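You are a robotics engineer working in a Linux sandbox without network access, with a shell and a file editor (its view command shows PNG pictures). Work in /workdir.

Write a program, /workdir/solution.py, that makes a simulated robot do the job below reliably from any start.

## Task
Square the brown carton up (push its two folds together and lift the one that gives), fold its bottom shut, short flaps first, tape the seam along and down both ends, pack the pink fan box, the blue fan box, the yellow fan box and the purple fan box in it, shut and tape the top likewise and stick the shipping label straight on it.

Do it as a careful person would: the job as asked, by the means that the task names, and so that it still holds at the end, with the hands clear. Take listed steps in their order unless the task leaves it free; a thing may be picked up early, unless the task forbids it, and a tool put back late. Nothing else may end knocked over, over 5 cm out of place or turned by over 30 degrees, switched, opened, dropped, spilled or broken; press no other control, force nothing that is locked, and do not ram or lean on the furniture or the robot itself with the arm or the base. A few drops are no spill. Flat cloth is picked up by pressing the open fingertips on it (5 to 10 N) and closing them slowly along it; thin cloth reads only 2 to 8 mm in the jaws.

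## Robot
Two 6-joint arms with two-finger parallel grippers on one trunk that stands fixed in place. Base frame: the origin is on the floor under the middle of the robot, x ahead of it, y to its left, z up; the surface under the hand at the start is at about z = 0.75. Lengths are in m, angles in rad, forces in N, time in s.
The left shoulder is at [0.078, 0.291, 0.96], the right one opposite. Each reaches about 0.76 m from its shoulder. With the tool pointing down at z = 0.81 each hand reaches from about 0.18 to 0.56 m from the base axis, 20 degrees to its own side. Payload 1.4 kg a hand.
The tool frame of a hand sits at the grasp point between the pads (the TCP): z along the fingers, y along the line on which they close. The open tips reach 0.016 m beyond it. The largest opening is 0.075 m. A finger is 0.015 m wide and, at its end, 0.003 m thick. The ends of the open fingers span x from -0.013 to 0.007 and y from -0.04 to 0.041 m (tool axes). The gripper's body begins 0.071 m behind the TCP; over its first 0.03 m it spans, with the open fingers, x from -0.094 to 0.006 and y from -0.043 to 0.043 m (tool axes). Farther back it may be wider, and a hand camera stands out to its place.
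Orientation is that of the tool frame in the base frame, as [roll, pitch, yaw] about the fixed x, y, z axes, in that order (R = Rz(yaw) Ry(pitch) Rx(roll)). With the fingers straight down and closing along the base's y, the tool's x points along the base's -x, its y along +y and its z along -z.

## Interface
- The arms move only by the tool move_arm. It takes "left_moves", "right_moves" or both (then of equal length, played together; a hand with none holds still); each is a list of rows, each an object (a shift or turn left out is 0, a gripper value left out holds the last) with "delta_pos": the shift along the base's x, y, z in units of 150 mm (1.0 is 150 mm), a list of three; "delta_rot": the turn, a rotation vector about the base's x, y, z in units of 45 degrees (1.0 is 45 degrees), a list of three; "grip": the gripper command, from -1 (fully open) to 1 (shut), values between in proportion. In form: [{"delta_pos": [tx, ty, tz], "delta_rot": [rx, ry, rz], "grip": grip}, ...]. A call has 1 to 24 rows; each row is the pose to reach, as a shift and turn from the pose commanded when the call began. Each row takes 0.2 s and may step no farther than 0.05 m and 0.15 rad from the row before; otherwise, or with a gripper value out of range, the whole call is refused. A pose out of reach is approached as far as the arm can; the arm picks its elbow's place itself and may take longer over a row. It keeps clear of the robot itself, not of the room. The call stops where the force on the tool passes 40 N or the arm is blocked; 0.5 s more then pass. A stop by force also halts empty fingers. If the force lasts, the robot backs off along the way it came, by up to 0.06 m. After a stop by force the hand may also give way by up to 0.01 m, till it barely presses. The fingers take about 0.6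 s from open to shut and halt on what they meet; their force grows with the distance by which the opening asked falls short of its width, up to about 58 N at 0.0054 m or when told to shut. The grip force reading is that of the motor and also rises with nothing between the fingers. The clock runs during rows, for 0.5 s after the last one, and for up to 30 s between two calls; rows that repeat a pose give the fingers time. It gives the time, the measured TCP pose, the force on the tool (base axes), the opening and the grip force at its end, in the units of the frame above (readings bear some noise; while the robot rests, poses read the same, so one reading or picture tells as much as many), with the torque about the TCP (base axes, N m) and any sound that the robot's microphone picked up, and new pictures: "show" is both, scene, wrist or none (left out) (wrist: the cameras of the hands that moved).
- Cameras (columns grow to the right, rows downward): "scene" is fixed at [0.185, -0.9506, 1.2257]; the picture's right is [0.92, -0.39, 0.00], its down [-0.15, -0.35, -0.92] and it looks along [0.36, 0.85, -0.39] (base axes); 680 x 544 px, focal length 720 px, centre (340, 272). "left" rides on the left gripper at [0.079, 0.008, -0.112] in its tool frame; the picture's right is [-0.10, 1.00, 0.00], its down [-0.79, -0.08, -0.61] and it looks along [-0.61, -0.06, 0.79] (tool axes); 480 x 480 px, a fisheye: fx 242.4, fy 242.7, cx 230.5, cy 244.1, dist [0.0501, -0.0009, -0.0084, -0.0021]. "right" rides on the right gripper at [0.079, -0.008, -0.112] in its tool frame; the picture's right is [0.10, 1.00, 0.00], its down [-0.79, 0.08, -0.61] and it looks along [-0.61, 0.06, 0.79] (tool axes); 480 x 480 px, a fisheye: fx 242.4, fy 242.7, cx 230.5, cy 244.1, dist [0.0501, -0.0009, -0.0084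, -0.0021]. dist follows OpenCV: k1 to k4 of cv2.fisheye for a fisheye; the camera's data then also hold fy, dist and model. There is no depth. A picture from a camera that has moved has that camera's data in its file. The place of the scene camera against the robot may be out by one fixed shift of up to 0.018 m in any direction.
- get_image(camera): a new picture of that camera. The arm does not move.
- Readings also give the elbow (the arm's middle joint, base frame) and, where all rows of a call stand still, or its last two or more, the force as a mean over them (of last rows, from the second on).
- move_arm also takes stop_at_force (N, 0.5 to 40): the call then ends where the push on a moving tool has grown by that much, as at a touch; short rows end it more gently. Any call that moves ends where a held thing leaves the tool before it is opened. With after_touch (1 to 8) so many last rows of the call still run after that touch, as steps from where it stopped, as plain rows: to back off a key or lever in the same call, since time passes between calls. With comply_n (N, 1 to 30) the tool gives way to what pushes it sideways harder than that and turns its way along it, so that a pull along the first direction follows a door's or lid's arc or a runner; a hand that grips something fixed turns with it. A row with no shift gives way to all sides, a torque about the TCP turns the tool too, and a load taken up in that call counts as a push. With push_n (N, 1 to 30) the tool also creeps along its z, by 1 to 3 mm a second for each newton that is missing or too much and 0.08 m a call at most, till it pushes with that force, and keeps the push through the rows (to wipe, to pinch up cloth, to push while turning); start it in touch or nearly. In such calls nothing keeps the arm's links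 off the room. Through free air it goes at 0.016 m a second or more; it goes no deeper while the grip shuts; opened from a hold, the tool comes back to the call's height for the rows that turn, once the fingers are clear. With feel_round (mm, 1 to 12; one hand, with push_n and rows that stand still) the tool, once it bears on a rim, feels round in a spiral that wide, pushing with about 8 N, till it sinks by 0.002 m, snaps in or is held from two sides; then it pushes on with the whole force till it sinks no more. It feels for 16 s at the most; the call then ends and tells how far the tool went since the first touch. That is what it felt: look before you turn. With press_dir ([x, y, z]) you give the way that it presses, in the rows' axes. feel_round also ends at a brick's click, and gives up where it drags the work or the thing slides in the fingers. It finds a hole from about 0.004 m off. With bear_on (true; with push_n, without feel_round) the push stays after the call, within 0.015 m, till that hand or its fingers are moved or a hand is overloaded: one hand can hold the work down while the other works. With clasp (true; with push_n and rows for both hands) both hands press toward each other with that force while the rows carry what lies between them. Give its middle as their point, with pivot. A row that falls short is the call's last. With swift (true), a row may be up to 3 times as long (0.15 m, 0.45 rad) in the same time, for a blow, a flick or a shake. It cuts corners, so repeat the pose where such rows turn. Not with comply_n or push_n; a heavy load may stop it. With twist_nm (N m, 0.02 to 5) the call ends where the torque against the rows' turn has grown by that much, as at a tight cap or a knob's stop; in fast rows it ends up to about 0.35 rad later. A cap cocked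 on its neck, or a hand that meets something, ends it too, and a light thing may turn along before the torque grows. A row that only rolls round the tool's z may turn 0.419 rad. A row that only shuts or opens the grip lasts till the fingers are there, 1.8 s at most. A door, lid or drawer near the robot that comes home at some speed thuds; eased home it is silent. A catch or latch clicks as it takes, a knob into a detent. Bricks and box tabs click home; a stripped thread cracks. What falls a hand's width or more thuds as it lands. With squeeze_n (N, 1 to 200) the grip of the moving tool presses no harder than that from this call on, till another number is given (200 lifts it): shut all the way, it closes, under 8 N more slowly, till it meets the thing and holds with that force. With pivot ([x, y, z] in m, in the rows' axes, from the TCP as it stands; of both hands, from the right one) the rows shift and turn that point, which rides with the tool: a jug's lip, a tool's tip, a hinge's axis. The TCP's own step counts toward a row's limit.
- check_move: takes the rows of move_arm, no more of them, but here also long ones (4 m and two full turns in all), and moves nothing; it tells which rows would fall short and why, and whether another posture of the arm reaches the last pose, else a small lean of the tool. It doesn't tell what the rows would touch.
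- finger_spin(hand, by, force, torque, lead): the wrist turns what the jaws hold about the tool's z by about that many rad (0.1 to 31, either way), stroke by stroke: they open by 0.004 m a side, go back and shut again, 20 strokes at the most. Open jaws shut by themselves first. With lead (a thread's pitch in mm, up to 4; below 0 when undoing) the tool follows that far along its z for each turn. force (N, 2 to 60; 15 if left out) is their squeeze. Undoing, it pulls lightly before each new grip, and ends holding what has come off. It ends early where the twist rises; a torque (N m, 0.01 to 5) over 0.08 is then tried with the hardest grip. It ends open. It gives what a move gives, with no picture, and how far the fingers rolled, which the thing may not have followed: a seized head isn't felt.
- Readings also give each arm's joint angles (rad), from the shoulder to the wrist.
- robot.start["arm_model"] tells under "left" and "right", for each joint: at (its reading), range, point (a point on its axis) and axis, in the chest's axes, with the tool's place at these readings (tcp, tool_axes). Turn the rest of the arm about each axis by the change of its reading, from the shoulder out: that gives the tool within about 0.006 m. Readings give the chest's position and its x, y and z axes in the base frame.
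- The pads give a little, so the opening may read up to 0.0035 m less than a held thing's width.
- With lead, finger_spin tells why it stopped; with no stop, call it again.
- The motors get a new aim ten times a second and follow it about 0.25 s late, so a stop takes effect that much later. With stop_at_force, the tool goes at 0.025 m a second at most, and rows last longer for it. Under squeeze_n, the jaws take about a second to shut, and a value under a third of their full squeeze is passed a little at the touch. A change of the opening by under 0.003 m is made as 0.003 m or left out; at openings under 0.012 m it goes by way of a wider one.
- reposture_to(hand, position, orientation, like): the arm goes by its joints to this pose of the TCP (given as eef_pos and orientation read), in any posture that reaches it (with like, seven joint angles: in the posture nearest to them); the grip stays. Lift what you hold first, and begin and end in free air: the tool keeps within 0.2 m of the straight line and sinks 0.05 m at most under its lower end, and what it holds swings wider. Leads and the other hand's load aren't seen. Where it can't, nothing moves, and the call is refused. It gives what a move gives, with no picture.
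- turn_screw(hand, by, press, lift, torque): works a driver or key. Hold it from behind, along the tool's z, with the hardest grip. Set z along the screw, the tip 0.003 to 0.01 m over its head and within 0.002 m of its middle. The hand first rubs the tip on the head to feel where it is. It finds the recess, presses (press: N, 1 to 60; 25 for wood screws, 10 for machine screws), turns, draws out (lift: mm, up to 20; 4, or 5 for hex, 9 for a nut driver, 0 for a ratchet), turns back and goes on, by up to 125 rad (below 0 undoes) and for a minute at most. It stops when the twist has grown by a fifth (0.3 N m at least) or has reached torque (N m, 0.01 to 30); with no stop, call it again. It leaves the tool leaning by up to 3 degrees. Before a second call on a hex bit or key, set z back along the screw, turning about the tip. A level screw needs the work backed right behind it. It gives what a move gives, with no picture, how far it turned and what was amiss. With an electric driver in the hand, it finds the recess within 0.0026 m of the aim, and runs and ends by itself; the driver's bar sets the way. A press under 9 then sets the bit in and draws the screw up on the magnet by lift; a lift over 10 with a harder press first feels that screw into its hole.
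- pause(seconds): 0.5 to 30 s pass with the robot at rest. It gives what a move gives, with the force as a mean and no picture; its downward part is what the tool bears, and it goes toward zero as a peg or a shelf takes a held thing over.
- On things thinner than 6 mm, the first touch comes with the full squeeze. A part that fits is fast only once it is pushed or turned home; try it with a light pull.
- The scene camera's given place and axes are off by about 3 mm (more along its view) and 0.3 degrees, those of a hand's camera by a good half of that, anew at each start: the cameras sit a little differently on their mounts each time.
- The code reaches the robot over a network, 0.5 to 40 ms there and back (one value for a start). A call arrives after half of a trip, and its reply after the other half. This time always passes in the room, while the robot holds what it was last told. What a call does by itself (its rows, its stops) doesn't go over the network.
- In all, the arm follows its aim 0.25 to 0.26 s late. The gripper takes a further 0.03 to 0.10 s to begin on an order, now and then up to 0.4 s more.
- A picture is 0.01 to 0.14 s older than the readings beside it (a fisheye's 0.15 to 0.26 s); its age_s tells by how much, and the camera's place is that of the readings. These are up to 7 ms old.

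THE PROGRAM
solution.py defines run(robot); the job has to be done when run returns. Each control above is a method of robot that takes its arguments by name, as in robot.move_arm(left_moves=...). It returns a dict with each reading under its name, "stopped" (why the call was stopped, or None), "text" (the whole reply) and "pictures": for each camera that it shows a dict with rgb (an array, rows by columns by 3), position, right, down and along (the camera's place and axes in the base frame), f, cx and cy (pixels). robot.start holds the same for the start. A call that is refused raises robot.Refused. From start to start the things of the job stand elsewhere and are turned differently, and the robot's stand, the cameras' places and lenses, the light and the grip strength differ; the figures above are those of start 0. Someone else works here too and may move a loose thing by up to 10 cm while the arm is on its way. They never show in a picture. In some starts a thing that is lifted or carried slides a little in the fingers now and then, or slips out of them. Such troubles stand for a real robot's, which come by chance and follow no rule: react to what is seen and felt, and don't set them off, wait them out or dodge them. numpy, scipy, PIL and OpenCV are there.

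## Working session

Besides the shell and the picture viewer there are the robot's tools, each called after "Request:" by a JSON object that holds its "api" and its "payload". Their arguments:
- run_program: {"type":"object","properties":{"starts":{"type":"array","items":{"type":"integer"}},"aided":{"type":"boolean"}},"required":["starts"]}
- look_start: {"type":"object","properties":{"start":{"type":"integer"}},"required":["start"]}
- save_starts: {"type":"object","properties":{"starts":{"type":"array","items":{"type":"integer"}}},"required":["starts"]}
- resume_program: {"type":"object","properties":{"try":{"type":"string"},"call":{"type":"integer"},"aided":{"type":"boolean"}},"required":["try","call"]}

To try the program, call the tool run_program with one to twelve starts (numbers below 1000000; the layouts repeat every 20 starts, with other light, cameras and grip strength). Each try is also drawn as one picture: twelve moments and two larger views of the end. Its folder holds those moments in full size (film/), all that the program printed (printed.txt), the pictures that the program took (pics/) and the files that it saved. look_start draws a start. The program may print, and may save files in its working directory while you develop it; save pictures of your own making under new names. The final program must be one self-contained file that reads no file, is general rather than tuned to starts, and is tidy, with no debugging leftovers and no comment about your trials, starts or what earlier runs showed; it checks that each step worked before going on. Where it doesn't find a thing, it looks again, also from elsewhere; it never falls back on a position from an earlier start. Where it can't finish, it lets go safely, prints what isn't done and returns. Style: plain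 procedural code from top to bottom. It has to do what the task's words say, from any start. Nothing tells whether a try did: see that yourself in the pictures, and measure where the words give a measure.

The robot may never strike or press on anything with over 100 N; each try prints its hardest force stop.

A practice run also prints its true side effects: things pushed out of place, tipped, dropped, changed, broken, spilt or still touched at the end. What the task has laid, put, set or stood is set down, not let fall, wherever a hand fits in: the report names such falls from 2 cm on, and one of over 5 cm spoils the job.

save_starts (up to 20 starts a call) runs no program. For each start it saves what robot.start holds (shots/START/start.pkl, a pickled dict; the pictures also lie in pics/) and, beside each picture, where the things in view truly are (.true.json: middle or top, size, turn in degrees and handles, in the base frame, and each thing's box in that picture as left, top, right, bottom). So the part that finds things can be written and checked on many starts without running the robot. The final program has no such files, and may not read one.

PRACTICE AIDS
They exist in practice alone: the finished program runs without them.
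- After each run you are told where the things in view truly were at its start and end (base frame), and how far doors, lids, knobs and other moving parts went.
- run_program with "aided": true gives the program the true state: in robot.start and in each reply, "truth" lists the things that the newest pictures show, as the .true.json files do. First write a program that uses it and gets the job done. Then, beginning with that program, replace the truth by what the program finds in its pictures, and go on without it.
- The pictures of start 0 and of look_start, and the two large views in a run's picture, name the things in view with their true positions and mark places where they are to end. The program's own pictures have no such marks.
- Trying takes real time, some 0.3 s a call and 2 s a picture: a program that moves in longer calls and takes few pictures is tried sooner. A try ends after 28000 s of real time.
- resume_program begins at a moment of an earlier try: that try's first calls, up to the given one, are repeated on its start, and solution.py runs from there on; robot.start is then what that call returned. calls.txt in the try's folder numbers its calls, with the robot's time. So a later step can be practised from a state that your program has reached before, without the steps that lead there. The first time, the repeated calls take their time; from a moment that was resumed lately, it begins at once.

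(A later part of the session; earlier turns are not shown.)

```bash
cd /workdir && ls && wc -l parts/*.py && cat parts/p0_head.py parts/p1_arm.py
```

```text
cal
d.sh
dry.py
exp
last.py
lay.py
lg.py
mk.py
mk.sh
mock.py
mont.py
off.py
parts
pics
runs
shots
solution.py
src
start0
t1.py
t10.py
t11.py
t12.py
t2.py
t3.py
t4.py
t5.py
t6.py
t7.py
t8.py
t9.py
t_kin.py
   54 parts/dev.py
   91 parts/p0_head.py
  394 parts/p1_arm.py
  145 parts/p2_cam.py
  189 parts/p3_see.py
  251 parts/p4_things.py
  154 parts/p5_carton.py
  121 parts/p6_clasp.py
  100 parts/p7_flaps.py
  119 parts/p8_tape.py
    1 parts/p9_run.py
 1619 total
"""Erects a flat carton, tapes its bottom, packs four fan boxes, tapes its top and labels it.

Lengths are in m and forces in N. Joint angles are in rad, all other angles in degrees.
A pose is (position, axes); the pose of a hand is that of the point between its fingertips.
"""
from itertools import product
from types import SimpleNamespace as Record

import cv2
import numpy as np
from scipy import sparse
from scipy.spatial.transform import Rotation

HANDS = ('left', 'right')
SIDE = {'left': 1, 'right': -1}
OTHER = {'left': 'right', 'right': 'left'}
TABLE = .75
UP = np.array([0, 0, 1.])
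NONE = np.zeros(3)
DOWN = np.diag([-1., 1, -1])

BOX = np.array([.125, .05, .04])
FEEDER = np.array([.118, .12, .075])
FLAT_TOP = .013

link = Record(robot=None, reply=None)
arms = {}
things = {}


class Stuck(Exception):
    """A step cannot be finished."""


# ---------------------------------------------------------------- geometry

def vec(*values):
    return np.array(values, float)


def unit(v):
    return np.asarray(v, float) / np.linalg.norm(v, axis=-1, keepdims=True)


def turned(rotation_vector):
    return cv2.Rodrigues(np.asarray(rotation_vector, float))[0]


def turn_of(R):
    return Rotation.from_matrix(R).as_rotvec()


def sin(angle):
    return np.sin(np.radians(angle))


def cos(angle):
    return np.cos(np.radians(angle))


def Rx(angle):
    c, s = cos(angle), sin(angle)
    return np.array([[1, 0, 0], [0, c, -s], [0, s, c]])


def Ry(angle):
    c, s = cos(angle), sin(angle)
    return np.array([[c, 0, s], [0, 1, 0], [-s, 0, c]])


def Rz(angle):
    c, s = cos(angle), sin(angle)
    return np.array([[c, -s, 0], [s, c, 0], [0, 0, 1]])


def heading(v):
    return np.degrees(np.arctan2(v[1], v[0]))


def wrapped(angle, period=360):
    return (angle + period / 2) % period - period / 2


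def shifted(pose, shift):
    return (pose[0] + shift, *pose[1:])


def block(centre, R, size):
    return np.asarray(centre, float), R, np.asarray(size, float) / 2


# ---------------------------------------------------------------- the arms: kinematics and shape

SHOULDER = {'left': vec(.06, .3, .96), 'right': vec(.06, -.3, .96)}
UPPER, FORE, FORE_BEND, WRIST = .264, .2523, .2402, .0739
TIP = vec(-.001, 0, .016)
HAND = vec(.0442, 0, .1665) + TIP
LOW = vec(-2.5, -1.536, .035, -1.536, -1.536, -2.059)
HIGH = vec(2.5, 2.059, 3.054, 1.536, 1.536, 2.059)
STIFFNESS = vec(80, 80, 80, 10, 10, 10)
SWEEP = vec(.4, .4, .35, .25, .2, .12)
LENS = {hand: vec(.079, .008 * SIDE[hand], -.112) - TIP for hand in HANDS}
WIDEST = .075
APART = .035

FINGER = np.array([(x, thick / 2, z, thick / 2 + .001)
                   for z, back, thick in ((-.003, -.009, .004), (-.016, -.009, .008), (-.031, -.013, .011),
                                          (-.046, -.021, .015), (-.061, -.039, .019), (-.078, -.082, .022))
                   for x in np.linspace(back, .008 - thick / 2, 2 + int(-back / .025))])
BODY = np.array([(x, y, -.098, .012) for x in (-.069, -.043, -.017) for y in (-.032, .032)]
                + [(-.043, 0, z, .031) for z in (-.121, -.151, -.1825)]
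                + [(x, 0, -.134, .01) for x in (0, .025, .05)] + [(.089, 0, -.138, .022)])
FINGERTIPS = np.r_[np.tile(FINGER[:, 2] > -.02, 2), np.zeros(len(BODY) + 17, bool)]
FIXED = [block([0, 0, .835], np.eye(3), [.33, .86, .07]), block([-.04, 0, 1.2], np.eye(3), [.08, .08, .8])]
TABLE_TOP = block([.6, 0, TABLE - .05], np.eye(3), [1, 3, .1])


def joints_for(hand, p, R):
    """Joint angles for one pose or a stack of poses, and the room (rad) left to the nearest limit."""
    w = p - R @ HAND - SHOULDER[hand]
    yaw = np.arctan2(w[..., 1], w[..., 0])
    c, s = np.cos(yaw)[..., None], np.sin(yaw)[..., None]
    out, side = c * R[..., 0, :] + s * R[..., 1, :], c * R[..., 1, :] - s * R[..., 0, :]
    dip = np.arctan2(-R[..., 2, 2], out[..., 2])
    off_axis = np.hypot(w[..., 0], w[..., 1])
    r = off_axis - .02 - WRIST * np.cos(dip)
    z = w[..., 2] + WRIST * np.sin(dip)
    d = np.hypot(r, z)
    lift = np.pi / 2 - np.arctan2(z, r) - np.arccos(np.clip((UPPER ** 2 + d * d - FORE ** 2) / (2 * UPPER * d), -1, 1))
    elbow = np.pi + FORE_BEND - np.arccos(np.clip((UPPER ** 2 + FORE ** 2 - d * d) / (2 * UPPER * FORE), -1, 1))
    q = np.stack([yaw, lift, elbow, dip + np.pi / 2 - lift - elbow, np.arcsin(np.clip(side[..., 2], -1, 1)),
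                  np.arctan2(side[..., 0], side[..., 1])], -1)
    return q, np.minimum(np.minimum(q - LOW, HIGH - q).min(-1), np.minimum(UPPER + FORE - d, off_axis - .09) * 10)


def hand_at(hand, q):
    """The pose for joint angles, and the Jacobian (rows: shift, turn)."""
    yaw, lift, elbow, pitch, swing, roll = q
    out, side = vec(np.cos(yaw), np.sin(yaw), 0), vec(-np.sin(yaw), np.cos(yaw), 0)
    angles = vec(lift, lift + elbow - FORE_BEND, lift + elbow + pitch, lift + elbow + pitch + np.pi / 2)[:, None]
    upper, fore, ahead, under = np.sin(angles) * out + np.cos(angles) * UP
    joints = SHOULDER[hand] + np.cumsum([NONE, .02 * out, UPPER * upper, FORE * fore, WRIST * ahead, NONE], axis=0)
    z = np.cos(swing) * ahead + np.sin(swing) * side
    across = np.cos(swing) * side - np.sin(swing) * ahead
    R = np.array([np.cos(roll) * under + np.sin(roll) * across, np.cos(roll) * across - np.sin(roll) * under, z]).T
    p = joints[-1] + R @ HAND
    axes = np.array([UP, side, side, side, -under, z])
    return p, R, np.vstack([np.cross(axes, p - joints).T, axes.T])


def own_weight(q):
    """The torque that the arm's weight puts on each joint."""
    lift, elbow, pitch, swing = q[1:5]
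    ahead = lift + elbow + pitch
    wrist = (.855 + .574 * np.cos(swing)) * np.sin(ahead)
    fore = wrist + 4.54 * np.sin(lift + elbow - FORE_BEND)
    return vec(0, fore + 7.46 * np.sin(lift), fore, wrist, .574 * np.sin(swing) * np.cos(ahead), 0)


def error_terms(torque):
    """What the joint readings miss grows with these terms: an offset, flex and backlash."""
    return np.array([np.ones(6), torque, np.tanh(torque / .2)])


def arm_shape(hand, q, opening, load=None):
    """Balls (x, y, z, radius) of the load, fingers, hand, forearm and upper arm for each row of joint angles."""
    yaw, lift, elbow, pitch, swing, roll = np.atleast_2d(q).T[:, :, None]
    out = np.cos(yaw) * [1, 0, 0] + np.sin(yaw) * [0, 1, 0]
    side = np.cos(yaw) * [0, 1, 0] - np.sin(yaw) * [1, 0, 0]

    def way(angle):
        return np.sin(angle) * out + np.cos(angle) * UP

    root = SHOULDER[hand] + .02 * out
    fore_end = root + UPPER * way(lift) + FORE * way(lift + elbow - FORE_BEND)
    ahead, under = way(lift + elbow + pitch), way(lift + elbow + pitch + np.pi / 2)
    z = np.cos(swing) * ahead + np.sin(swing) * side
    across = np.cos(swing) * side - np.sin(swing) * ahead
    axes = np.stack([np.cos(roll) * under + np.sin(roll) * across, np.cos(roll) * across - np.sin(roll) * under, z], 1)
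    own = np.vstack([np.zeros((0, 4)) if load is None else load.balls]
                    + [(FINGER + [0, opening / 2, 0, 0]) * [1, s, 1, 1] for s in (-1, 1)] + [BODY])
    wrist = fore_end + WRIST * ahead
    at = np.concatenate([wrist[:, None] + (own[:, :3] + HAND) @ axes,
                         np.stack([wrist - .05 * under, wrist - .04 * ahead - .02 * under, fore_end], 1),
                         fore_end[:, None] - np.linspace(.045, .245, 6)[:, None] * way(lift + elbow)[:, None],
                         root[:, None] + np.linspace(UPPER, 0, 7)[:, None] * way(lift)[:, None],
                         (root - .02 * out - .05 * UP)[:, None]], 1)
    radius = np.r_[own[:, 3], .033, .03, .037, [.033] * 6, [.038] * 7, .045]
    return np.concatenate([at, np.broadcast_to(radius[:, None], at.shape[:2] + (1,))], 2)


def gap_to_blocks(balls, blocks):
    gap = np.ones(balls.shape[:-2])
    for centre, R, half in blocks:
        d = np.abs((balls[..., :3] - centre) @ R) - half
        outside = np.sqrt((np.maximum(d, 0) ** 2).sum(-1)) + np.minimum(d.max(-1), 0)
        gap = np.minimum(gap, (outside - balls[..., 3]).min(-1))
    return gap


def gap_between(a, b):
    square = ((a[..., :3] ** 2).sum(-1)[..., :, None] + (b[..., :3] ** 2).sum(-1)[..., None, :]
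              - 2 * a[..., :3] @ np.swapaxes(b[..., :3], -1, -2))
    return (np.sqrt(np.maximum(square, 0)) - a[..., :, None, 3] - b[..., None, :, 3]).min((-1, -2))


def gap_to_robot(balls):
    """The gap between an arm and its own links or the trunk."""
    return np.min([gap_to_blocks(balls[:, :-2], FIXED), gap_between(balls[:, :-17], balls[:, -8:]),
                   gap_between(balls[:, :-24], balls[:, -14:-8]) + .01,
                   gap_between(balls[:, -18:-17], balls[:, -14:-8]) + .015], axis=0)


# ---------------------------------------------------------------- the arms: readings and moves

def reading(hand):
    R = Rotation.from_euler('xyz', link.reply[hand + '_orientation']).as_matrix()
    return np.array(link.reply[hand + '_eef_pos']), R


def read_joints(hand):
    """The joint angles as read, and the terms of their error."""
    tcp, R = reading(hand)
    q = joints_for(hand, tcp + R @ TIP, R)[0]
    force = felt(hand)
    moment = link.reply[hand + '_moment'] - np.cross(R @ TIP, force)
    torque = hand_at(hand, q)[2].T @ np.r_[force, moment] * (np.linalg.norm(force) > 2)
    return q, error_terms(own_weight(q) + torque)


def corrected(hand, q, terms):
    """The true pose for joint readings, and the Jacobian."""
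    arm = arms[hand]
    p, R, J = hand_at(hand, q + (arm.errors * terms).sum(0))
    tilt = turned(arm.base[3:])
    return SHOULDER[hand] + arm.base[:3] + tilt @ (p - SHOULDER[hand]), tilt @ R, J


def pose(hand):
    return corrected(hand, *read_joints(hand))[:2]


def felt(hand):
    return np.array(link.reply[hand + '_force'], float)


def jaws(hand):
    return link.reply[hand + '_gripper_width']


def shape_now(hand):
    return arm_shape(hand, joints_for(hand, *pose(hand))[0], jaws(hand), arms[hand].load)


def resync(hand):
    """Takes the hand's present place as the one commanded."""
    arm = arms[hand]
    arm.sent, arm.goal, arm.trim = reading(hand), (*pose(hand), NONE), NONE


def connect(robot):
    link.robot, link.reply = robot, robot.start
    things.clear()
    for hand in HANDS:
        arms[hand] = Record(errors=USUAL_ERRORS.copy(), base=USUAL_BASE, mount=np.zeros(6), load=None)
        resync(hand)


def aim(hand, p, R, force):
    """The TCP pose to command so that the soft arm stands at a pose, bears its load and exerts a force."""
    arm = arms[hand]
    back = turned(-arm.base[3:])
    q, room = joints_for(hand, SHOULDER[hand] + back @ (p + arm.trim - SHOULDER[hand] - arm.base[:3]), back @ R)
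    if room < -.05:
        raise Stuck('the %s hand cannot reach %s' % (hand, p.round(3)))
    wrench = np.r_[force, NONE]
    if arm.load:
        lift = arm.load.weight * UP
        wrench = np.r_[force + lift, np.cross(R @ arm.load.point, force) + np.cross(R @ arm.load.centre, lift)]
    torque = hand_at(hand, q)[2].T @ wrench
    q = q + torque / STIFFNESS - (arm.errors * error_terms(own_weight(q) - torque)).sum(0)
    p, R, _ = hand_at(hand, np.clip(q, LOW + .01, HIGH - .01))
    return p - R @ TIP, R


def commanded_shape(hand, p, R, force=NONE):
    """The arm as it would stand if nothing held it back; the robot keeps these shapes of its arms apart."""
    tcp, R = aim(hand, p, R, force)
    return arm_shape(hand, joints_for(hand, tcp + R @ TIP, R)[0], .02)[0]


def send(goals, grip=None, show=None, **options):
    """Plays rows of (position, axes, force) for each hand. Tells whether they all ran."""
    count = len(next(iter(goals.values())))
    for first in range(0, count, 24):
        call, last = dict(options), {}
        for hand, rows in goals.items():
            p0, R0 = arms[hand].sent
            aims = [aim(hand, *row) for row in rows[first:first + 24]]
            jaw = {'grip': float(np.clip(1 - 2 * grip[hand] / WIDEST, -1, 1))} if hand in (grip or {}) else {}
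            call[hand + '_moves'] = [dict(jaw, delta_pos=((p - p0) / .15).tolist(),
                                          delta_rot=(turn_of(R @ R0.T) / (np.pi / 4)).tolist()) for p, R in aims]
            last[hand] = aims[-1], rows[first:first + 24][-1]
        if show and first + 24 >= count:
            call['show'] = show
        link.reply = link.robot.move_arm(**call)
        for hand in goals:
            arms[hand].sent, arms[hand].goal = last[hand]
        short = [line for line in link.reply['text'].split('\n') if 'out of reach' in line]
        halted = [hand for hand in HANDS if link.reply['stopped'] or any(line.startswith(hand) for line in short)]
        for hand in halted:
            resync(hand)
        if halted:
            return False
    return True


def blend(a, b, share):
    return a[0] + (b[0] - a[0]) * share, turned(turn_of(b[1] @ a[1].T) * share) @ a[1], a[2] + (b[2] - a[2]) * share


def stride(a, b, step):
    """The length of the row from one pose to the next, as a share of what is allowed."""
    return max(np.linalg.norm(b[0] - a[0]) / step, np.linalg.norm(turn_of(b[1] @ a[1].T)) / min(.145, .03 + step * 3))


def move(step=.03, hold=0, grip=None, show=None, squeeze=None, **ways):
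    """Moves the named hands together along straight lines through poses, each with an optional force to exert."""
    ways = {hand: way if isinstance(way, list) else [way] for hand, way in ways.items()}
    ways = {hand: [arms[hand].goal] + [(*goal, NONE)[:3] for goal in way] for hand, way in ways.items()}
    rows, sent = {hand: [] for hand in ways}, {hand: arms[hand].sent for hand in ways}
    for leg in range(len(next(iter(ways.values()))) - 1):
        count = 1
        while True:
            part = {hand: [blend(*way[leg:leg + 2], (i + 1) / count) for i in range(count)] for hand, way in ways.items()}
            aims = {hand: [aim(hand, *row) for row in [ways[hand][leg]] + part[hand]] for hand in ways}
            longest = max(stride(a, b, step) for line in aims.values() for a, b in zip(line, line[1:]))
            if longest <= 1 and all(stride(sent[hand], aims[hand][1], .049) <= 1 for hand in ways) or count > 200:
                break
            count = max(count + 1, int(np.ceil(count * longest)))
        for hand in ways:
            rows[hand] += part[hand]
            sent[hand] = aims[hand][-1]
    rows = {hand: line + line[-1:] * hold for hand, line in rows.items()}
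    return send(rows, grip, show, **({'squeeze_n': squeeze} if squeeze else {}))


def set_jaws(squeeze=None, **openings):
    return move(grip=openings, squeeze=squeeze, **{hand: arms[hand].goal for hand in openings})


def wait(seconds):
    link.reply = link.robot.pause(seconds=seconds)


def settle(*hands):
    """Makes up for what hands in free air have come to rest off their goals."""
    for _ in range(3):
        off = {hand: arms[hand].goal[0] - pose(hand)[0] for hand in hands}
        off = {hand: miss for hand, miss in off.items() if .0015 < np.linalg.norm(miss) < .02}
        if not off:
            return
        for hand in off:
            arms[hand].trim = np.clip(arms[hand].trim + off[hand] * .8, -.01, .01)
        move(**{hand: arms[hand].goal for hand in off})


def behind(hand):
    return np.linalg.norm(arms[hand].goal[0] - pose(hand)[0])


def insist(hands, most):
    """Pushes harder, up to a force, with hands that are held back from their goals. Tells whether they got there."""
    for _ in range(4):
        goals = {}
        for hand in hands:
            p, R, force = arms[hand].goal
            force = force + (p - pose(hand)[0]) * 200
            if behind(hand) > .003:
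                goals[hand] = p, R, force * min(1, most / np.linalg.norm(force))
        if goals:
            move(.008, **goals)
    return all(behind(hand) < .012 for hand in hands)


def route(hand, goal, blocks, opening, room=.02):
    """A clear way to a pose as rows of joint angles, found by growing two random trees toward each other."""
    ends = np.array([joints_for(hand, *end[:2])[0] for end in (arms[hand].goal, goal)])
    neighbour = shape_now(OTHER[hand])

    def gaps(q):
        balls = arm_shape(hand, q, opening, arms[hand].load)
        wrist_out = np.sin(q[:, 1:4].cumsum(1) - [0, FORE_BEND, 0]) @ [UPPER, FORE, WRIST]
        return np.min([gap_to_blocks(balls, blocks + [TABLE_TOP]), gap_between(balls, neighbour) - .015,
                       gap_to_robot(balls), wrist_out - .07], axis=0)

    def line(a, b):
        return np.linspace(a, b, int(np.linalg.norm((b - a) * SWEEP) / .015) + 2)

    def clear(a, b):
        q = line(a, b)
        away = np.linalg.norm((q[:, None] - ends) * SWEEP, axis=2)
        return (gaps(q) > np.minimum(room, (at_ends + .15 * away).min(1) - .004)).all()

    at_ends = gaps(ends)
    if clear(*ends):
        return line(*ends)
    chance = np.random.default_rng(0)
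    trees, found = [[[ends[0]]], [[ends[1]]]], []
    for n in range(2000):
        mine, theirs = trees[n % 2], trees[1 - n % 2]
        way = mine[int(len(mine) * chance.random() ** 2)]
        q = way[-1] + (ends[1 - n % 2] - way[-1]) * chance.random() / 2
        q = q + chance.normal(0, chance.choice([.02, .05, .09]), 6) / SWEEP
        q = np.clip(q, LOW + [0, 0, .5, .08, .15, .08], HIGH - [0, 0, .1, .08, .15, .08])
        if clear(way[-1], q):
            mine.append(way + [q])
            for rest in sorted(theirs, key=lambda other: np.linalg.norm((other[-1] - q) * SWEEP))[:3]:
                if clear(q, rest[-1]):
                    found.append((mine[-1] + rest[::-1])[::1 - 2 * (n % 2)])
        if len(found) > 12:
            break
    if not found:
        raise Stuck('there is no clear way for the %s hand' % hand)
    best = min(found, key=lambda way: np.linalg.norm(np.diff(way, axis=0) * SWEEP, axis=1).sum())
    return np.vstack([best[:1]] + [line(a, b)[1:] for a, b in zip(best, best[1:])])


def travel(hand, goal, opening=None, step=.04, blocks=None):
    """Takes a hand through free air to a pose, around all that is known to stand about."""
    for _ in range(3):
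        q = route(hand, goal, obstacles() if blocks is None else blocks, max(jaws(hand), opening or 0))
        fine = [(*hand_at(hand, a + (b - a) * s)[:2], NONE) for a, b in zip(q, q[1:]) for s in (0, .33, .67)]
        fine.append((*goal[:2], NONE))
        if arms[hand].goal[2].any():
            move(**{hand: arms[hand].goal[:2]})
        rows = fine[:1]
        for now, then in zip(fine[1:], fine[2:]):
            if stride(rows[-1], then, step) > .95:
                rows.append(now)
        if send({hand: rows + fine[-1:]}, None if opening is None else {hand: opening}):
            if arms[hand].load or np.linalg.norm(pose(hand)[0] - goal[0]) < .02:
                return
            resync(hand)
    raise Stuck('the %s arm is held up on its way' % hand)


def option(hand, poses, blocks, opening=0., load=None, **details):
    """One way of using a hand: its poses, its balls in them, and the room (m) that they leave it."""
    q, room = joints_for(hand, np.array([p[0] for p in poses]), np.array([p[1] for p in poses]))
    choice = Record(hand=hand, poses=poses, opening=opening, room=(room.min() - .04) / 8, balls=None, bonus=0)
    vars(choice).update(details)
    if choice.room > 0:
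        choice.balls = balls = arm_shape(hand, q, opening, load)
        choice.room = min(choice.room, gap_to_blocks(balls, blocks).min(), gap_to_blocks(balls[:, -30:], [TABLE_TOP]).min())
    if choice.room > 0:
        choice.room = min(choice.room, gap_to_robot(balls).min())
    return choice


def merit(choice):
    return min(choice.room, .03) + choice.bonus


def ranked(choices):
    return sorted((choice for choice in choices if choice.room > 0), key=merit, reverse=True)


def pairings(lefts, rights):
    """Ways of using both hands at once that keep the arms apart."""
    pairs = []
    for left, right in product(ranked(lefts)[:12], ranked(rights)[:12]):
        both = min(len(left.poses), len(right.poses))
        apart = gap_between(left.balls[:both, -30:], right.balls[:both, -30:]).min() - APART
        pairs.append(Record(left=left, right=right, room=min(left.room, right.room, apart),
                            bonus=left.bonus + right.bonus + (min(left.room, .03) + min(right.room, .03)) / 10))
    return pairs


def best_of(choices, what):
    for choice in ranked(choices):
        return choice
    raise Stuck('there is no room to ' + what)
```

```bash
cd /workdir && cat parts/p2_cam.py parts/p3_see.py
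```

```text
# ---------------------------------------------------------------- cameras and self-calibration

USUAL_ERRORS = np.array([[0, 0, 0, 0, 0, 0], [.8, .8, .65, 5, 5, 5], [2.5, 3.5, 3, 3, 3, 3]]) / 1000
ERROR_SPREAD = np.array([[5, 6, 6, 25, 25, 20], [.3, .3, .3, 2, 2, 2], [1, 1, 1, 2, 2, 1]]) / 1000
USUAL_BASE = vec(0, 0, 0, 0, -.016, 0)
BASE_SPREAD = vec(.003, .002, .002, .005, .005, .001)
MOUNT_SPREAD = vec(.001, .001, .001, .0025, .0025, .0025)
VIEW_SPREAD = vec(.0007, .0007, .0005, .002, .002, .003)
OWN_HAND = np.array([(150, 195), (315, 195), (400, 290), (400, 400), (340, 480), (130, 480), (55, 400), (55, 290)])


def newest_view(hand):
    """The picture that a hand's camera has just taken, with all that is needed to place it."""
    picture = link.reply['pictures'][hand]
    q, terms = read_joints(hand)
    p, R, _ = hand_at(hand, q)
    view = Record(hand=hand, rgb=picture['rgb'], q=q, terms=terms, lens=R.T @ (picture['position'] - p),
                  tilt=R.T @ np.column_stack([picture['right'], picture['down'], picture['along']]),
                  focal=vec(picture['f'], picture['fy']), centre=vec(picture['cx'], picture['cy']),
                  dist=np.r_[picture['dist'][::-1], 1], opening=jaws(hand),
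                  balls=np.vstack([shape_now(h)[0] for h in HANDS]))
    place_view(view)
    return view


def place_view(view):
    """Sets a view's true place. Gives how that changes with the errors of the joints, the base and the mount."""
    arm = arms[view.hand]
    p, R, J = corrected(view.hand, view.q, view.terms)
    view.at, view.axes = p + R @ (view.lens + arm.mount[:3]), R @ turned(arm.mount[3:]) @ view.tilt
    view.tool = p, R
    J[:3] += np.cross(J[3:].T, view.at - p).T
    by_base = np.eye(6)
    by_base[:3, 3:] = np.cross(view.at - SHOULDER[view.hand], np.eye(3))
    return np.hstack([J * term for term in view.terms] + [by_base, np.kron(np.eye(2), R)])


def snap(*hands):
    """New views from these hands, at rest."""
    move(show='wrist', **{hand: arms[hand].goal for hand in hands})
    return [newest_view(hand) for hand in hands]


def pixels_of(view, points):
    local = (np.asarray(points) - view.at) @ view.axes
    off = np.hypot(local[..., 0], local[..., 1]) + 1e-12
    angle = np.minimum(np.arctan2(off, local[..., 2]), 1.4)
    return view.centre + view.focal * local[..., :2] * (angle * np.polyval(view.dist, angle ** 2) / off)[..., None]


def lens_rays(view, pixels):
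    flat = (pixels - view.centre) / view.focal
    angle = off = np.linalg.norm(flat, axis=-1, keepdims=True) + 1e-12
    for _ in range(6):
        angle = np.minimum(off / np.polyval(view.dist, angle ** 2), 1.4)
    return np.concatenate([flat * np.sin(angle) / off, np.cos(angle)], -1)


def shared_features(views):
    """Spots seen in two views: the numbers of both views and the ray in each camera's axes."""
    mask = cv2.circle(np.zeros(views[0].rgb.shape[:2], np.uint8), (235, 242), 262, 255, -1)
    cv2.fillPoly(mask, [OWN_HAND], 0)
    sift, seen, pairs = cv2.SIFT_create(1200, contrastThreshold=.015), [], []
    for number, view in enumerate(views):
        spots, looks = sift.detectAndCompute(cv2.cvtColor(view.rgb, cv2.COLOR_RGB2GRAY), mask)
        if len(spots) > 20:
            rays = lens_rays(view, np.array([spot.pt for spot in spots]) - .25)
            seen.append((number, rays, np.sqrt(looks / looks.sum(1, keepdims=True))))
    for (a, rays_a, looks_a), (b, rays_b, looks_b) in product(seen, seen):
        base = views[b].at - views[a].at
        if a >= b or np.linalg.norm(base) < .03:
            continue
        alike = looks_a @ looks_b.T
        match = alike.argmax(1)
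        unlike = np.sqrt(np.maximum(1 - np.partition(alike, -2, axis=1)[:, -2:], 0))
        skew = (np.cross(unit(base), rays_a @ views[a].axes.T) * (rays_b[match] @ views[b].axes.T)).sum(1)
        good = (unlike[:, 1] < .8 * unlike[:, 0]) & (alike.argmax(0)[match] == np.arange(len(match))) & (abs(skew) < .2)
        if good.sum() < 14:
            continue
        here, there = rays_a[good], rays_b[match[good]]
        fits = cv2.findEssentialMat(here[:, :2] / here[:, 2:], there[:, :2] / there[:, 2:], np.eye(3),
                                    cv2.RANSAC, .999, .006)[1]
        if fits is not None and fits.sum() >= max(12, good.sum() / 2):
            pairs += [(a, b, *rays) for rays, fit in zip(zip(here, there), fits) if fit]
    return [np.array(column) for column in zip(*pairs)]


def calibrate(views):
    """Finds the errors of the joint readings that make the rays to shared spots meet. Gives these spots."""
    shared = shared_features(views)
    if not shared:
        return np.zeros((0, 3))
    a, b, rays_a, rays_b = shared
    count, own = len(views), USUAL_ERRORS.size + 12
    prior = np.r_[np.tile(np.r_[ERROR_SPREAD.ravel(), BASE_SPREAD, MOUNT_SPREAD], 2), np.tile(VIEW_SPREAD, count)] ** -2
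    x = np.zeros(len(prior))
    entries = np.repeat(np.arange(len(a)), 12), np.hstack([6 * n[:, None] + np.arange(6) for n in (a, b)]).ravel()
    for tolerance in (.05, .03, .02, .01, .01, .005, .005, .003, .002, .002, .002, .002, .002):
        for hand, values in zip(HANDS, x[:2 * own].reshape(2, -1, 6)):
            arm = arms[hand]
            arm.errors, arm.base, arm.mount = USUAL_ERRORS + values[:3], USUAL_BASE + values[3], values[4]
        effect = np.hstack([np.zeros((6 * count, 2 * own)), np.eye(6 * count)])
        for n, view in enumerate(views):
            first = own * HANDS.index(view.hand)
            effect[6 * n:6 * n + 6, first:first + own] = place_view(view)
        strays = x[2 * own:].reshape(-1, 6)
        at = np.array([view.at for view in views]) + strays[:, :3]
        axes = Rotation.from_rotvec(strays[:, 3:]).as_matrix() @ np.array([view.axes for view in views])
        u, v = np.einsum('nij,nj->ni', axes[a], rays_a), np.einsum('nij,nj->ni', axes[b], rays_b)
        base, normal = unit(at[b] - at[a]), np.cross(u, v)
        skew = (base * normal).sum(1, keepdims=True)
        scale = np.sqrt((np.cross(base, u) ** 2 + np.cross(base, v) ** 2).sum(1, keepdims=True))
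        by_shift = (normal - base * skew) / np.linalg.norm(at[b] - at[a], axis=1, keepdims=True)
        slopes = np.hstack([-by_shift, np.cross(u, np.cross(v, base)), by_shift, np.cross(v, np.cross(base, u))]) / scale
        miss = skew / scale
        weight = 1 / (1 + (miss / tolerance) ** 2) / tolerance
        J = sparse.csr_matrix(((slopes * weight).ravel(), entries), (len(a), 6 * count))
        x = x - np.linalg.solve(effect.T @ (J.T @ J).toarray() @ effect + np.diag(prior),
                                effect.T @ (J.T @ (miss * weight).ravel()) + prior * x)
    spread = (normal ** 2).sum(1) + 1e-12
    spots = at[a] + u * ((np.cross(at[b] - at[a], v) * normal).sum(1) / spread)[:, None]
    return spots[(abs(miss[:, 0]) < .004) & (spread > .04)]


def level(spots, views):
    """Tilts and lifts both arms' frames till the spots on the table and on the things lie at their known heights."""
    spots = spots[(abs(spots - [.45, -.1, .785]) < [.3, .55, .06]).all(1)]
    cells = np.unique((spots[:, :2] / .04).round(), axis=0, return_inverse=True, return_counts=True)
    weights = cells[2][cells[1].ravel()] ** -.5
    above = spots[:, 2:] - TABLE - vec(0, FLAT_TOP, BOX[2], FEEDER[2])
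    middle = vec(.06, 0, .96)
    levers = np.c_[np.ones(len(spots)), spots[:, 1], middle[0] - spots[:, 0]]
    spread = vec(.002, .006, .007)

    def rate(x):
        return weights @ np.exp(-((above + (levers @ x)[:, None]) / .004) ** 2).sum(1) - ((x / spread) ** 2).sum()

    x = climb(rate, max(np.array(list(product((-2, -1, 0, 1, 2), repeat=3))) * spread, key=rate), spread / 2)
    tilt = vec(x[1], x[2], 0)
    for hand in HANDS:
        arms[hand].base = arms[hand].base + np.r_[x[0] * UP + np.cross(tilt, SHOULDER[hand] - middle), tilt]
    for view in views:
        place_view(view)


# ---------------------------------------------------------------- colours and outlines

TINTS = {'brown': (.26, -.31), 'orange': (.48, -.8), 'yellow': (.19, -.85), 'red': (1.06, -.09), 'pink': (.38, .09),
         'purple': (.4, .5), 'blue': (-.32, .28), 'floor': (-.14, -.09)}
CORNERS = np.array(list(product((-1, 1), repeat=3)), float)
EDGE_POINTS = np.array([p for p in product(np.linspace(-1, 1, 6), repeat=3) if (np.abs(p) == 1).sum() >= 2])
RIM_POINTS = np.array([Rx(angle) @ [0, 1, s] for angle in range(0, 360, 90) for s in np.arange(-1, 1, .4)])


def tint_of(rgb):
    """Log ratios of red and blue to green, which stay the same in light and shade."""
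    logs = np.log(cv2.GaussianBlur(rgb.astype(np.float32), (0, 0), .9) + 3)
    return logs[..., ::2] - logs[..., 1:2]


def sampled(view, image, points):
    at = pixels_of(view, points).astype(np.float32)
    flat = at.reshape(-1, at.shape[-2], 2)
    return cv2.remap(image, flat[..., 0], flat[..., 1], cv2.INTER_LINEAR).reshape(at.shape[:-1] + image.shape[2:])


def hidden(view):
    """The pixels that may show the robot itself or lie outside the lens."""
    mask = np.ones(view.rgb.shape[:2], np.uint8)
    cv2.circle(mask, tuple(view.centre.astype(int)), int(view.focal[0] * 1.08), 0, -1)
    cv2.fillPoly(mask, [OWN_HAND[2:]], 1)
    local = (view.balls[:, :3] - view.at) @ view.axes
    far = np.linalg.norm(local, axis=1)
    ahead = (local[:, 2] > .25 * far) & (far > .06)
    sizes = view.focal[0] * 1.25 * np.arcsin(np.minimum((view.balls[:, 3] + .004) / far, 1))
    for at, size in zip(pixels_of(view, view.balls[ahead, :3]), sizes[ahead]):
        cv2.circle(mask, tuple(at.astype(int)), int(size), 1, -1)
    return mask > 0


def learn_grey(views):
    """Notes the tint and the lightness of the bare table in each hand's camera."""
    spots = np.array(list(product(np.arange(.25, .7, .01), np.arange(-.6, .3, .01), [TABLE])))
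    for hand in HANDS:
        seen = np.vstack([sampled(v, np.dstack([tint_of(v.rgb), np.log(np.float32(v.rgb.min(-1)) + 3)]), spots)
                          [sampled(v, np.float32(~hidden(v)), spots) > .9] for v in views if v.hand == hand])
        middle = np.zeros(3)
        for reach in (.3, .2, .12, .08, .06, .05):
            middle = np.median(seen[np.linalg.norm((seen - middle)[:, :2], axis=1) < reach], axis=0)
        arms[hand].grey, arms[hand].light = middle[:2], middle[2]


def evidence(view, colours):
    """For each pixel: 1 where it has one of the colours, -1 where it is bare, and near 0 where they may be hidden."""
    if not hasattr(view, 'colour'):
        tint = tint_of(view.rgb) - np.float32(arms[view.hand].grey)
        pure = np.float32(list(TINTS.values()))
        along = tint @ pure.T
        share = along / (pure ** 2).sum(1)
        kept = np.clip(share, np.float32([.68 if name == 'orange' else 0 for name in TINTS]), 1.45)
        view.colour = (kept ** 2 * (pure ** 2).sum(1) - 2 * kept * along).argmin(-1)
        view.share = np.take_along_axis(share, view.colour[..., None], -1)[..., 0] * (view.colour < len(TINTS) - 1)
        view.trust = np.clip(cv2.blur(view.rgb.max(-1), (3, 3)) / np.float32(20) - .8, 0, 1)
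        view.hidden = hidden(view)
    score = np.clip(view.share * 4 - 2, -1, 1)
    wanted = np.isin(view.colour, [list(TINTS).index(name) for name in colours])
    score = np.where(wanted, score, np.minimum(score, -.3))
    return np.float32(np.where(view.hidden, np.maximum(score, 0), score) * view.trust)


def solid(shape):
    centre, R, half = shape
    return centre + (EDGE_POINTS * half) @ R.T


def plate(shape):
    """The rim of a block that is thin along its x."""
    centre, R, half = shape
    return centre + (RIM_POINTS * half) @ R.T


def drum(centre, R, radius, height):
    rim = np.array([(radius * cos(a), radius * sin(a), s * height / 2) for a in range(0, 360, 18) for s in (-1, 1)])
    return centre + rim @ R.T


def silhouette(view, bodies):
    """The pixels covered by plates and convex bodies."""
    mask = np.zeros(view.rgb.shape[:2], np.uint8)
    pixels = (pixels_of(view, np.vstack(bodies)) * 16).astype(np.int32)
    for points in np.split(pixels, np.cumsum([len(body) for body in bodies])[:-1]):
        cv2.fillPoly(mask, [points if len(points) == len(RIM_POINTS) else cv2.convexHull(points)], 1, cv2.LINE_8, 4)
    return mask


def climb(rate, start, steps, halvings=4):
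    """Pattern search, along ever new directions, for the values that rate best."""
    x, steps, chance = np.array(start, float), np.diag(steps)[np.array(steps) > 0], np.random.default_rng(0)
    best = rate(x)
    for _ in range(halvings + 1):
        changes, idle = steps, 0
        for _ in range(16):
            before = x
            for change in list(changes) + [None]:
                for trial in (x + change, x - change) if change is not None else (2 * x - before,):
                    score = rate(trial)
                    if score > best:
                        x, best = trial, score
                        break
            idle = idle + 1 if x is before else 0
            if idle == 2:
                break
            changes = np.linalg.qr(chance.normal(size=[len(steps)] * 2))[0] @ steps
        steps = steps / 2
    return x


def covered(views, images, bodies):
    return sum(cv2.sumElems(cv2.copyTo(image, silhouette(view, bodies)))[0] for view, image in zip(views, images))


def fit(model, starts, steps, views, images, spread=np.inf):
    """The values for which a model's outline best covers the evidence, and how well it does (up to 1)."""
    def rate(x):
        return covered(views, images, model(x)) - 20 * (((x - starts[0]) / spread) ** 2).sum()

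    x = climb(rate, max((climb(rate, start, steps, 0) for start in starts), key=rate), np.array(steps) / 2, 3)
    inside = np.concatenate([image[silhouette(view, model(x)) > 0] for view, image in zip(views, images)])
    return x, inside.sum() / (abs(inside).sum() + 100)


def spot_from_above(views, images, size, height, known):
    """Where (x, y, heading) a level rectangle of this size at this height shows best in the images."""
    cell = .005
    grid = np.stack(np.meshgrid(np.arange(.1, .9, cell), np.arange(-.75, .6, cell), [height], indexing='ij'), -1)[:, :, 0]
    votes = np.array([sampled(view, image, grid) for view, image in zip(views, images)])
    plan = votes.sum(0) / (abs(votes).sum(0) + .5)
    for place in known:
        plan -= np.float32(np.maximum(np.linalg.norm(grid[..., :2] - place[:2], axis=-1) - max(size) / 2 - .2, 0) * 5)
    reach = int(np.hypot(*size) / 2 / cell) + 1
    around = np.stack(np.meshgrid(*[np.arange(-reach, reach + 1) * cell] * 2, indexing='ij'), -1)
    found = []
    for angle in range(-90, 90, 6):
        stencil = np.float32(np.clip((np.array(size) / 2 - abs(around @ Rz(angle)[:2, :2])) / cell + .5, 0, 1).prod(-1))
        score = cv2.filter2D(plan, -1, stencil / stencil.sum(), borderType=cv2.BORDER_CONSTANT)
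        found.append((score.max(), *grid.reshape(-1, 3)[score.argmax(), :2], angle))
    return np.array(max(found)[1:])


def look(hand, points, earlier=(), steepness=45):
    """Takes a free hand to where its camera sees the points well, from another side than the earlier views."""
    q = np.random.default_rng(len(earlier)).uniform(LOW + [1.2, .6, .7, .15, .2, .15], HIGH - [1.2, .7, .15, .15, .2, .15],
                                                    (30000, 6))
    q[0] = here = joints_for(hand, *arms[hand].goal[:2])[0]
    q[1::2] = here + (q[1::2] - here) * .4
    marks = arm_shape(hand, q, 0, Record(balls=np.c_[LENS[hand] + np.eye(4, 3), np.zeros(4)]))[:, :4, :3]
    lens, axes = marks[:, 3], marks[:, :3] - marks[:, 3:]
    sight = points - lens[:, None]
    local = unit(sight @ axes.transpose(0, 2, 1))
    down, across = np.degrees(np.arctan2(-local[..., 0], local[..., 2])), np.degrees(np.arcsin(local[..., 1]))
    shown = (np.hypot(down - 37, across) < 53) & ((down < 29) | (abs(across) > down / 2 + 12))
    toward = points.mean(0) - lens
    score = (3 * shown.mean(1) - 3 * abs(np.linalg.norm(toward, axis=1) - .3) - np.linalg.norm((q - here) * SWEEP, axis=1)
             - abs(np.degrees(np.arcsin(-unit(toward)[:, 2])) - steepness) / 40)
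    for view in earlier:
        score += np.minimum(np.linalg.norm(unit(toward) - unit(points.mean(0) - view.at), axis=1), 1)
    order = np.argsort(-score)[:500]
    balls, neighbour = arm_shape(hand, q[order], jaws(hand), arms[hand].load), shape_now(OTHER[hand])
    room = np.min([gap_to_blocks(balls, obstacles() + [TABLE_TOP]), gap_between(balls, neighbour) - .025,
                   gap_to_robot(balls)], axis=0)
    order = order[room > .02][:60]
    for n in order:
        way = lens[n] + np.linspace(.2, .9, 8)[:, None] * sight[n, :, None]
        score[n] -= 2 * (gap_between(np.pad(way, [(0, 0), (0, 0), (0, 1)]), neighbour) < .005).mean()
    for n in order[np.argsort(-score[order])]:
        goal = hand_at(hand, q[n])[:2]
        if np.allclose(joints_for(hand, *goal)[0], q[n]) and joints_for(hand, *goal)[1] > .05:
            travel(hand, goal)
            return snap(hand)
    return []


def look_around(points, hands=HANDS, steepness=45, earlier=()):
    views = list(earlier)
    for hand in hands:
        views += look(hand, points, views, steepness)
    return views


def corners_of(shape):
    centre, R, half = shape
    return centre + (CORNERS * half) @ R.T
```

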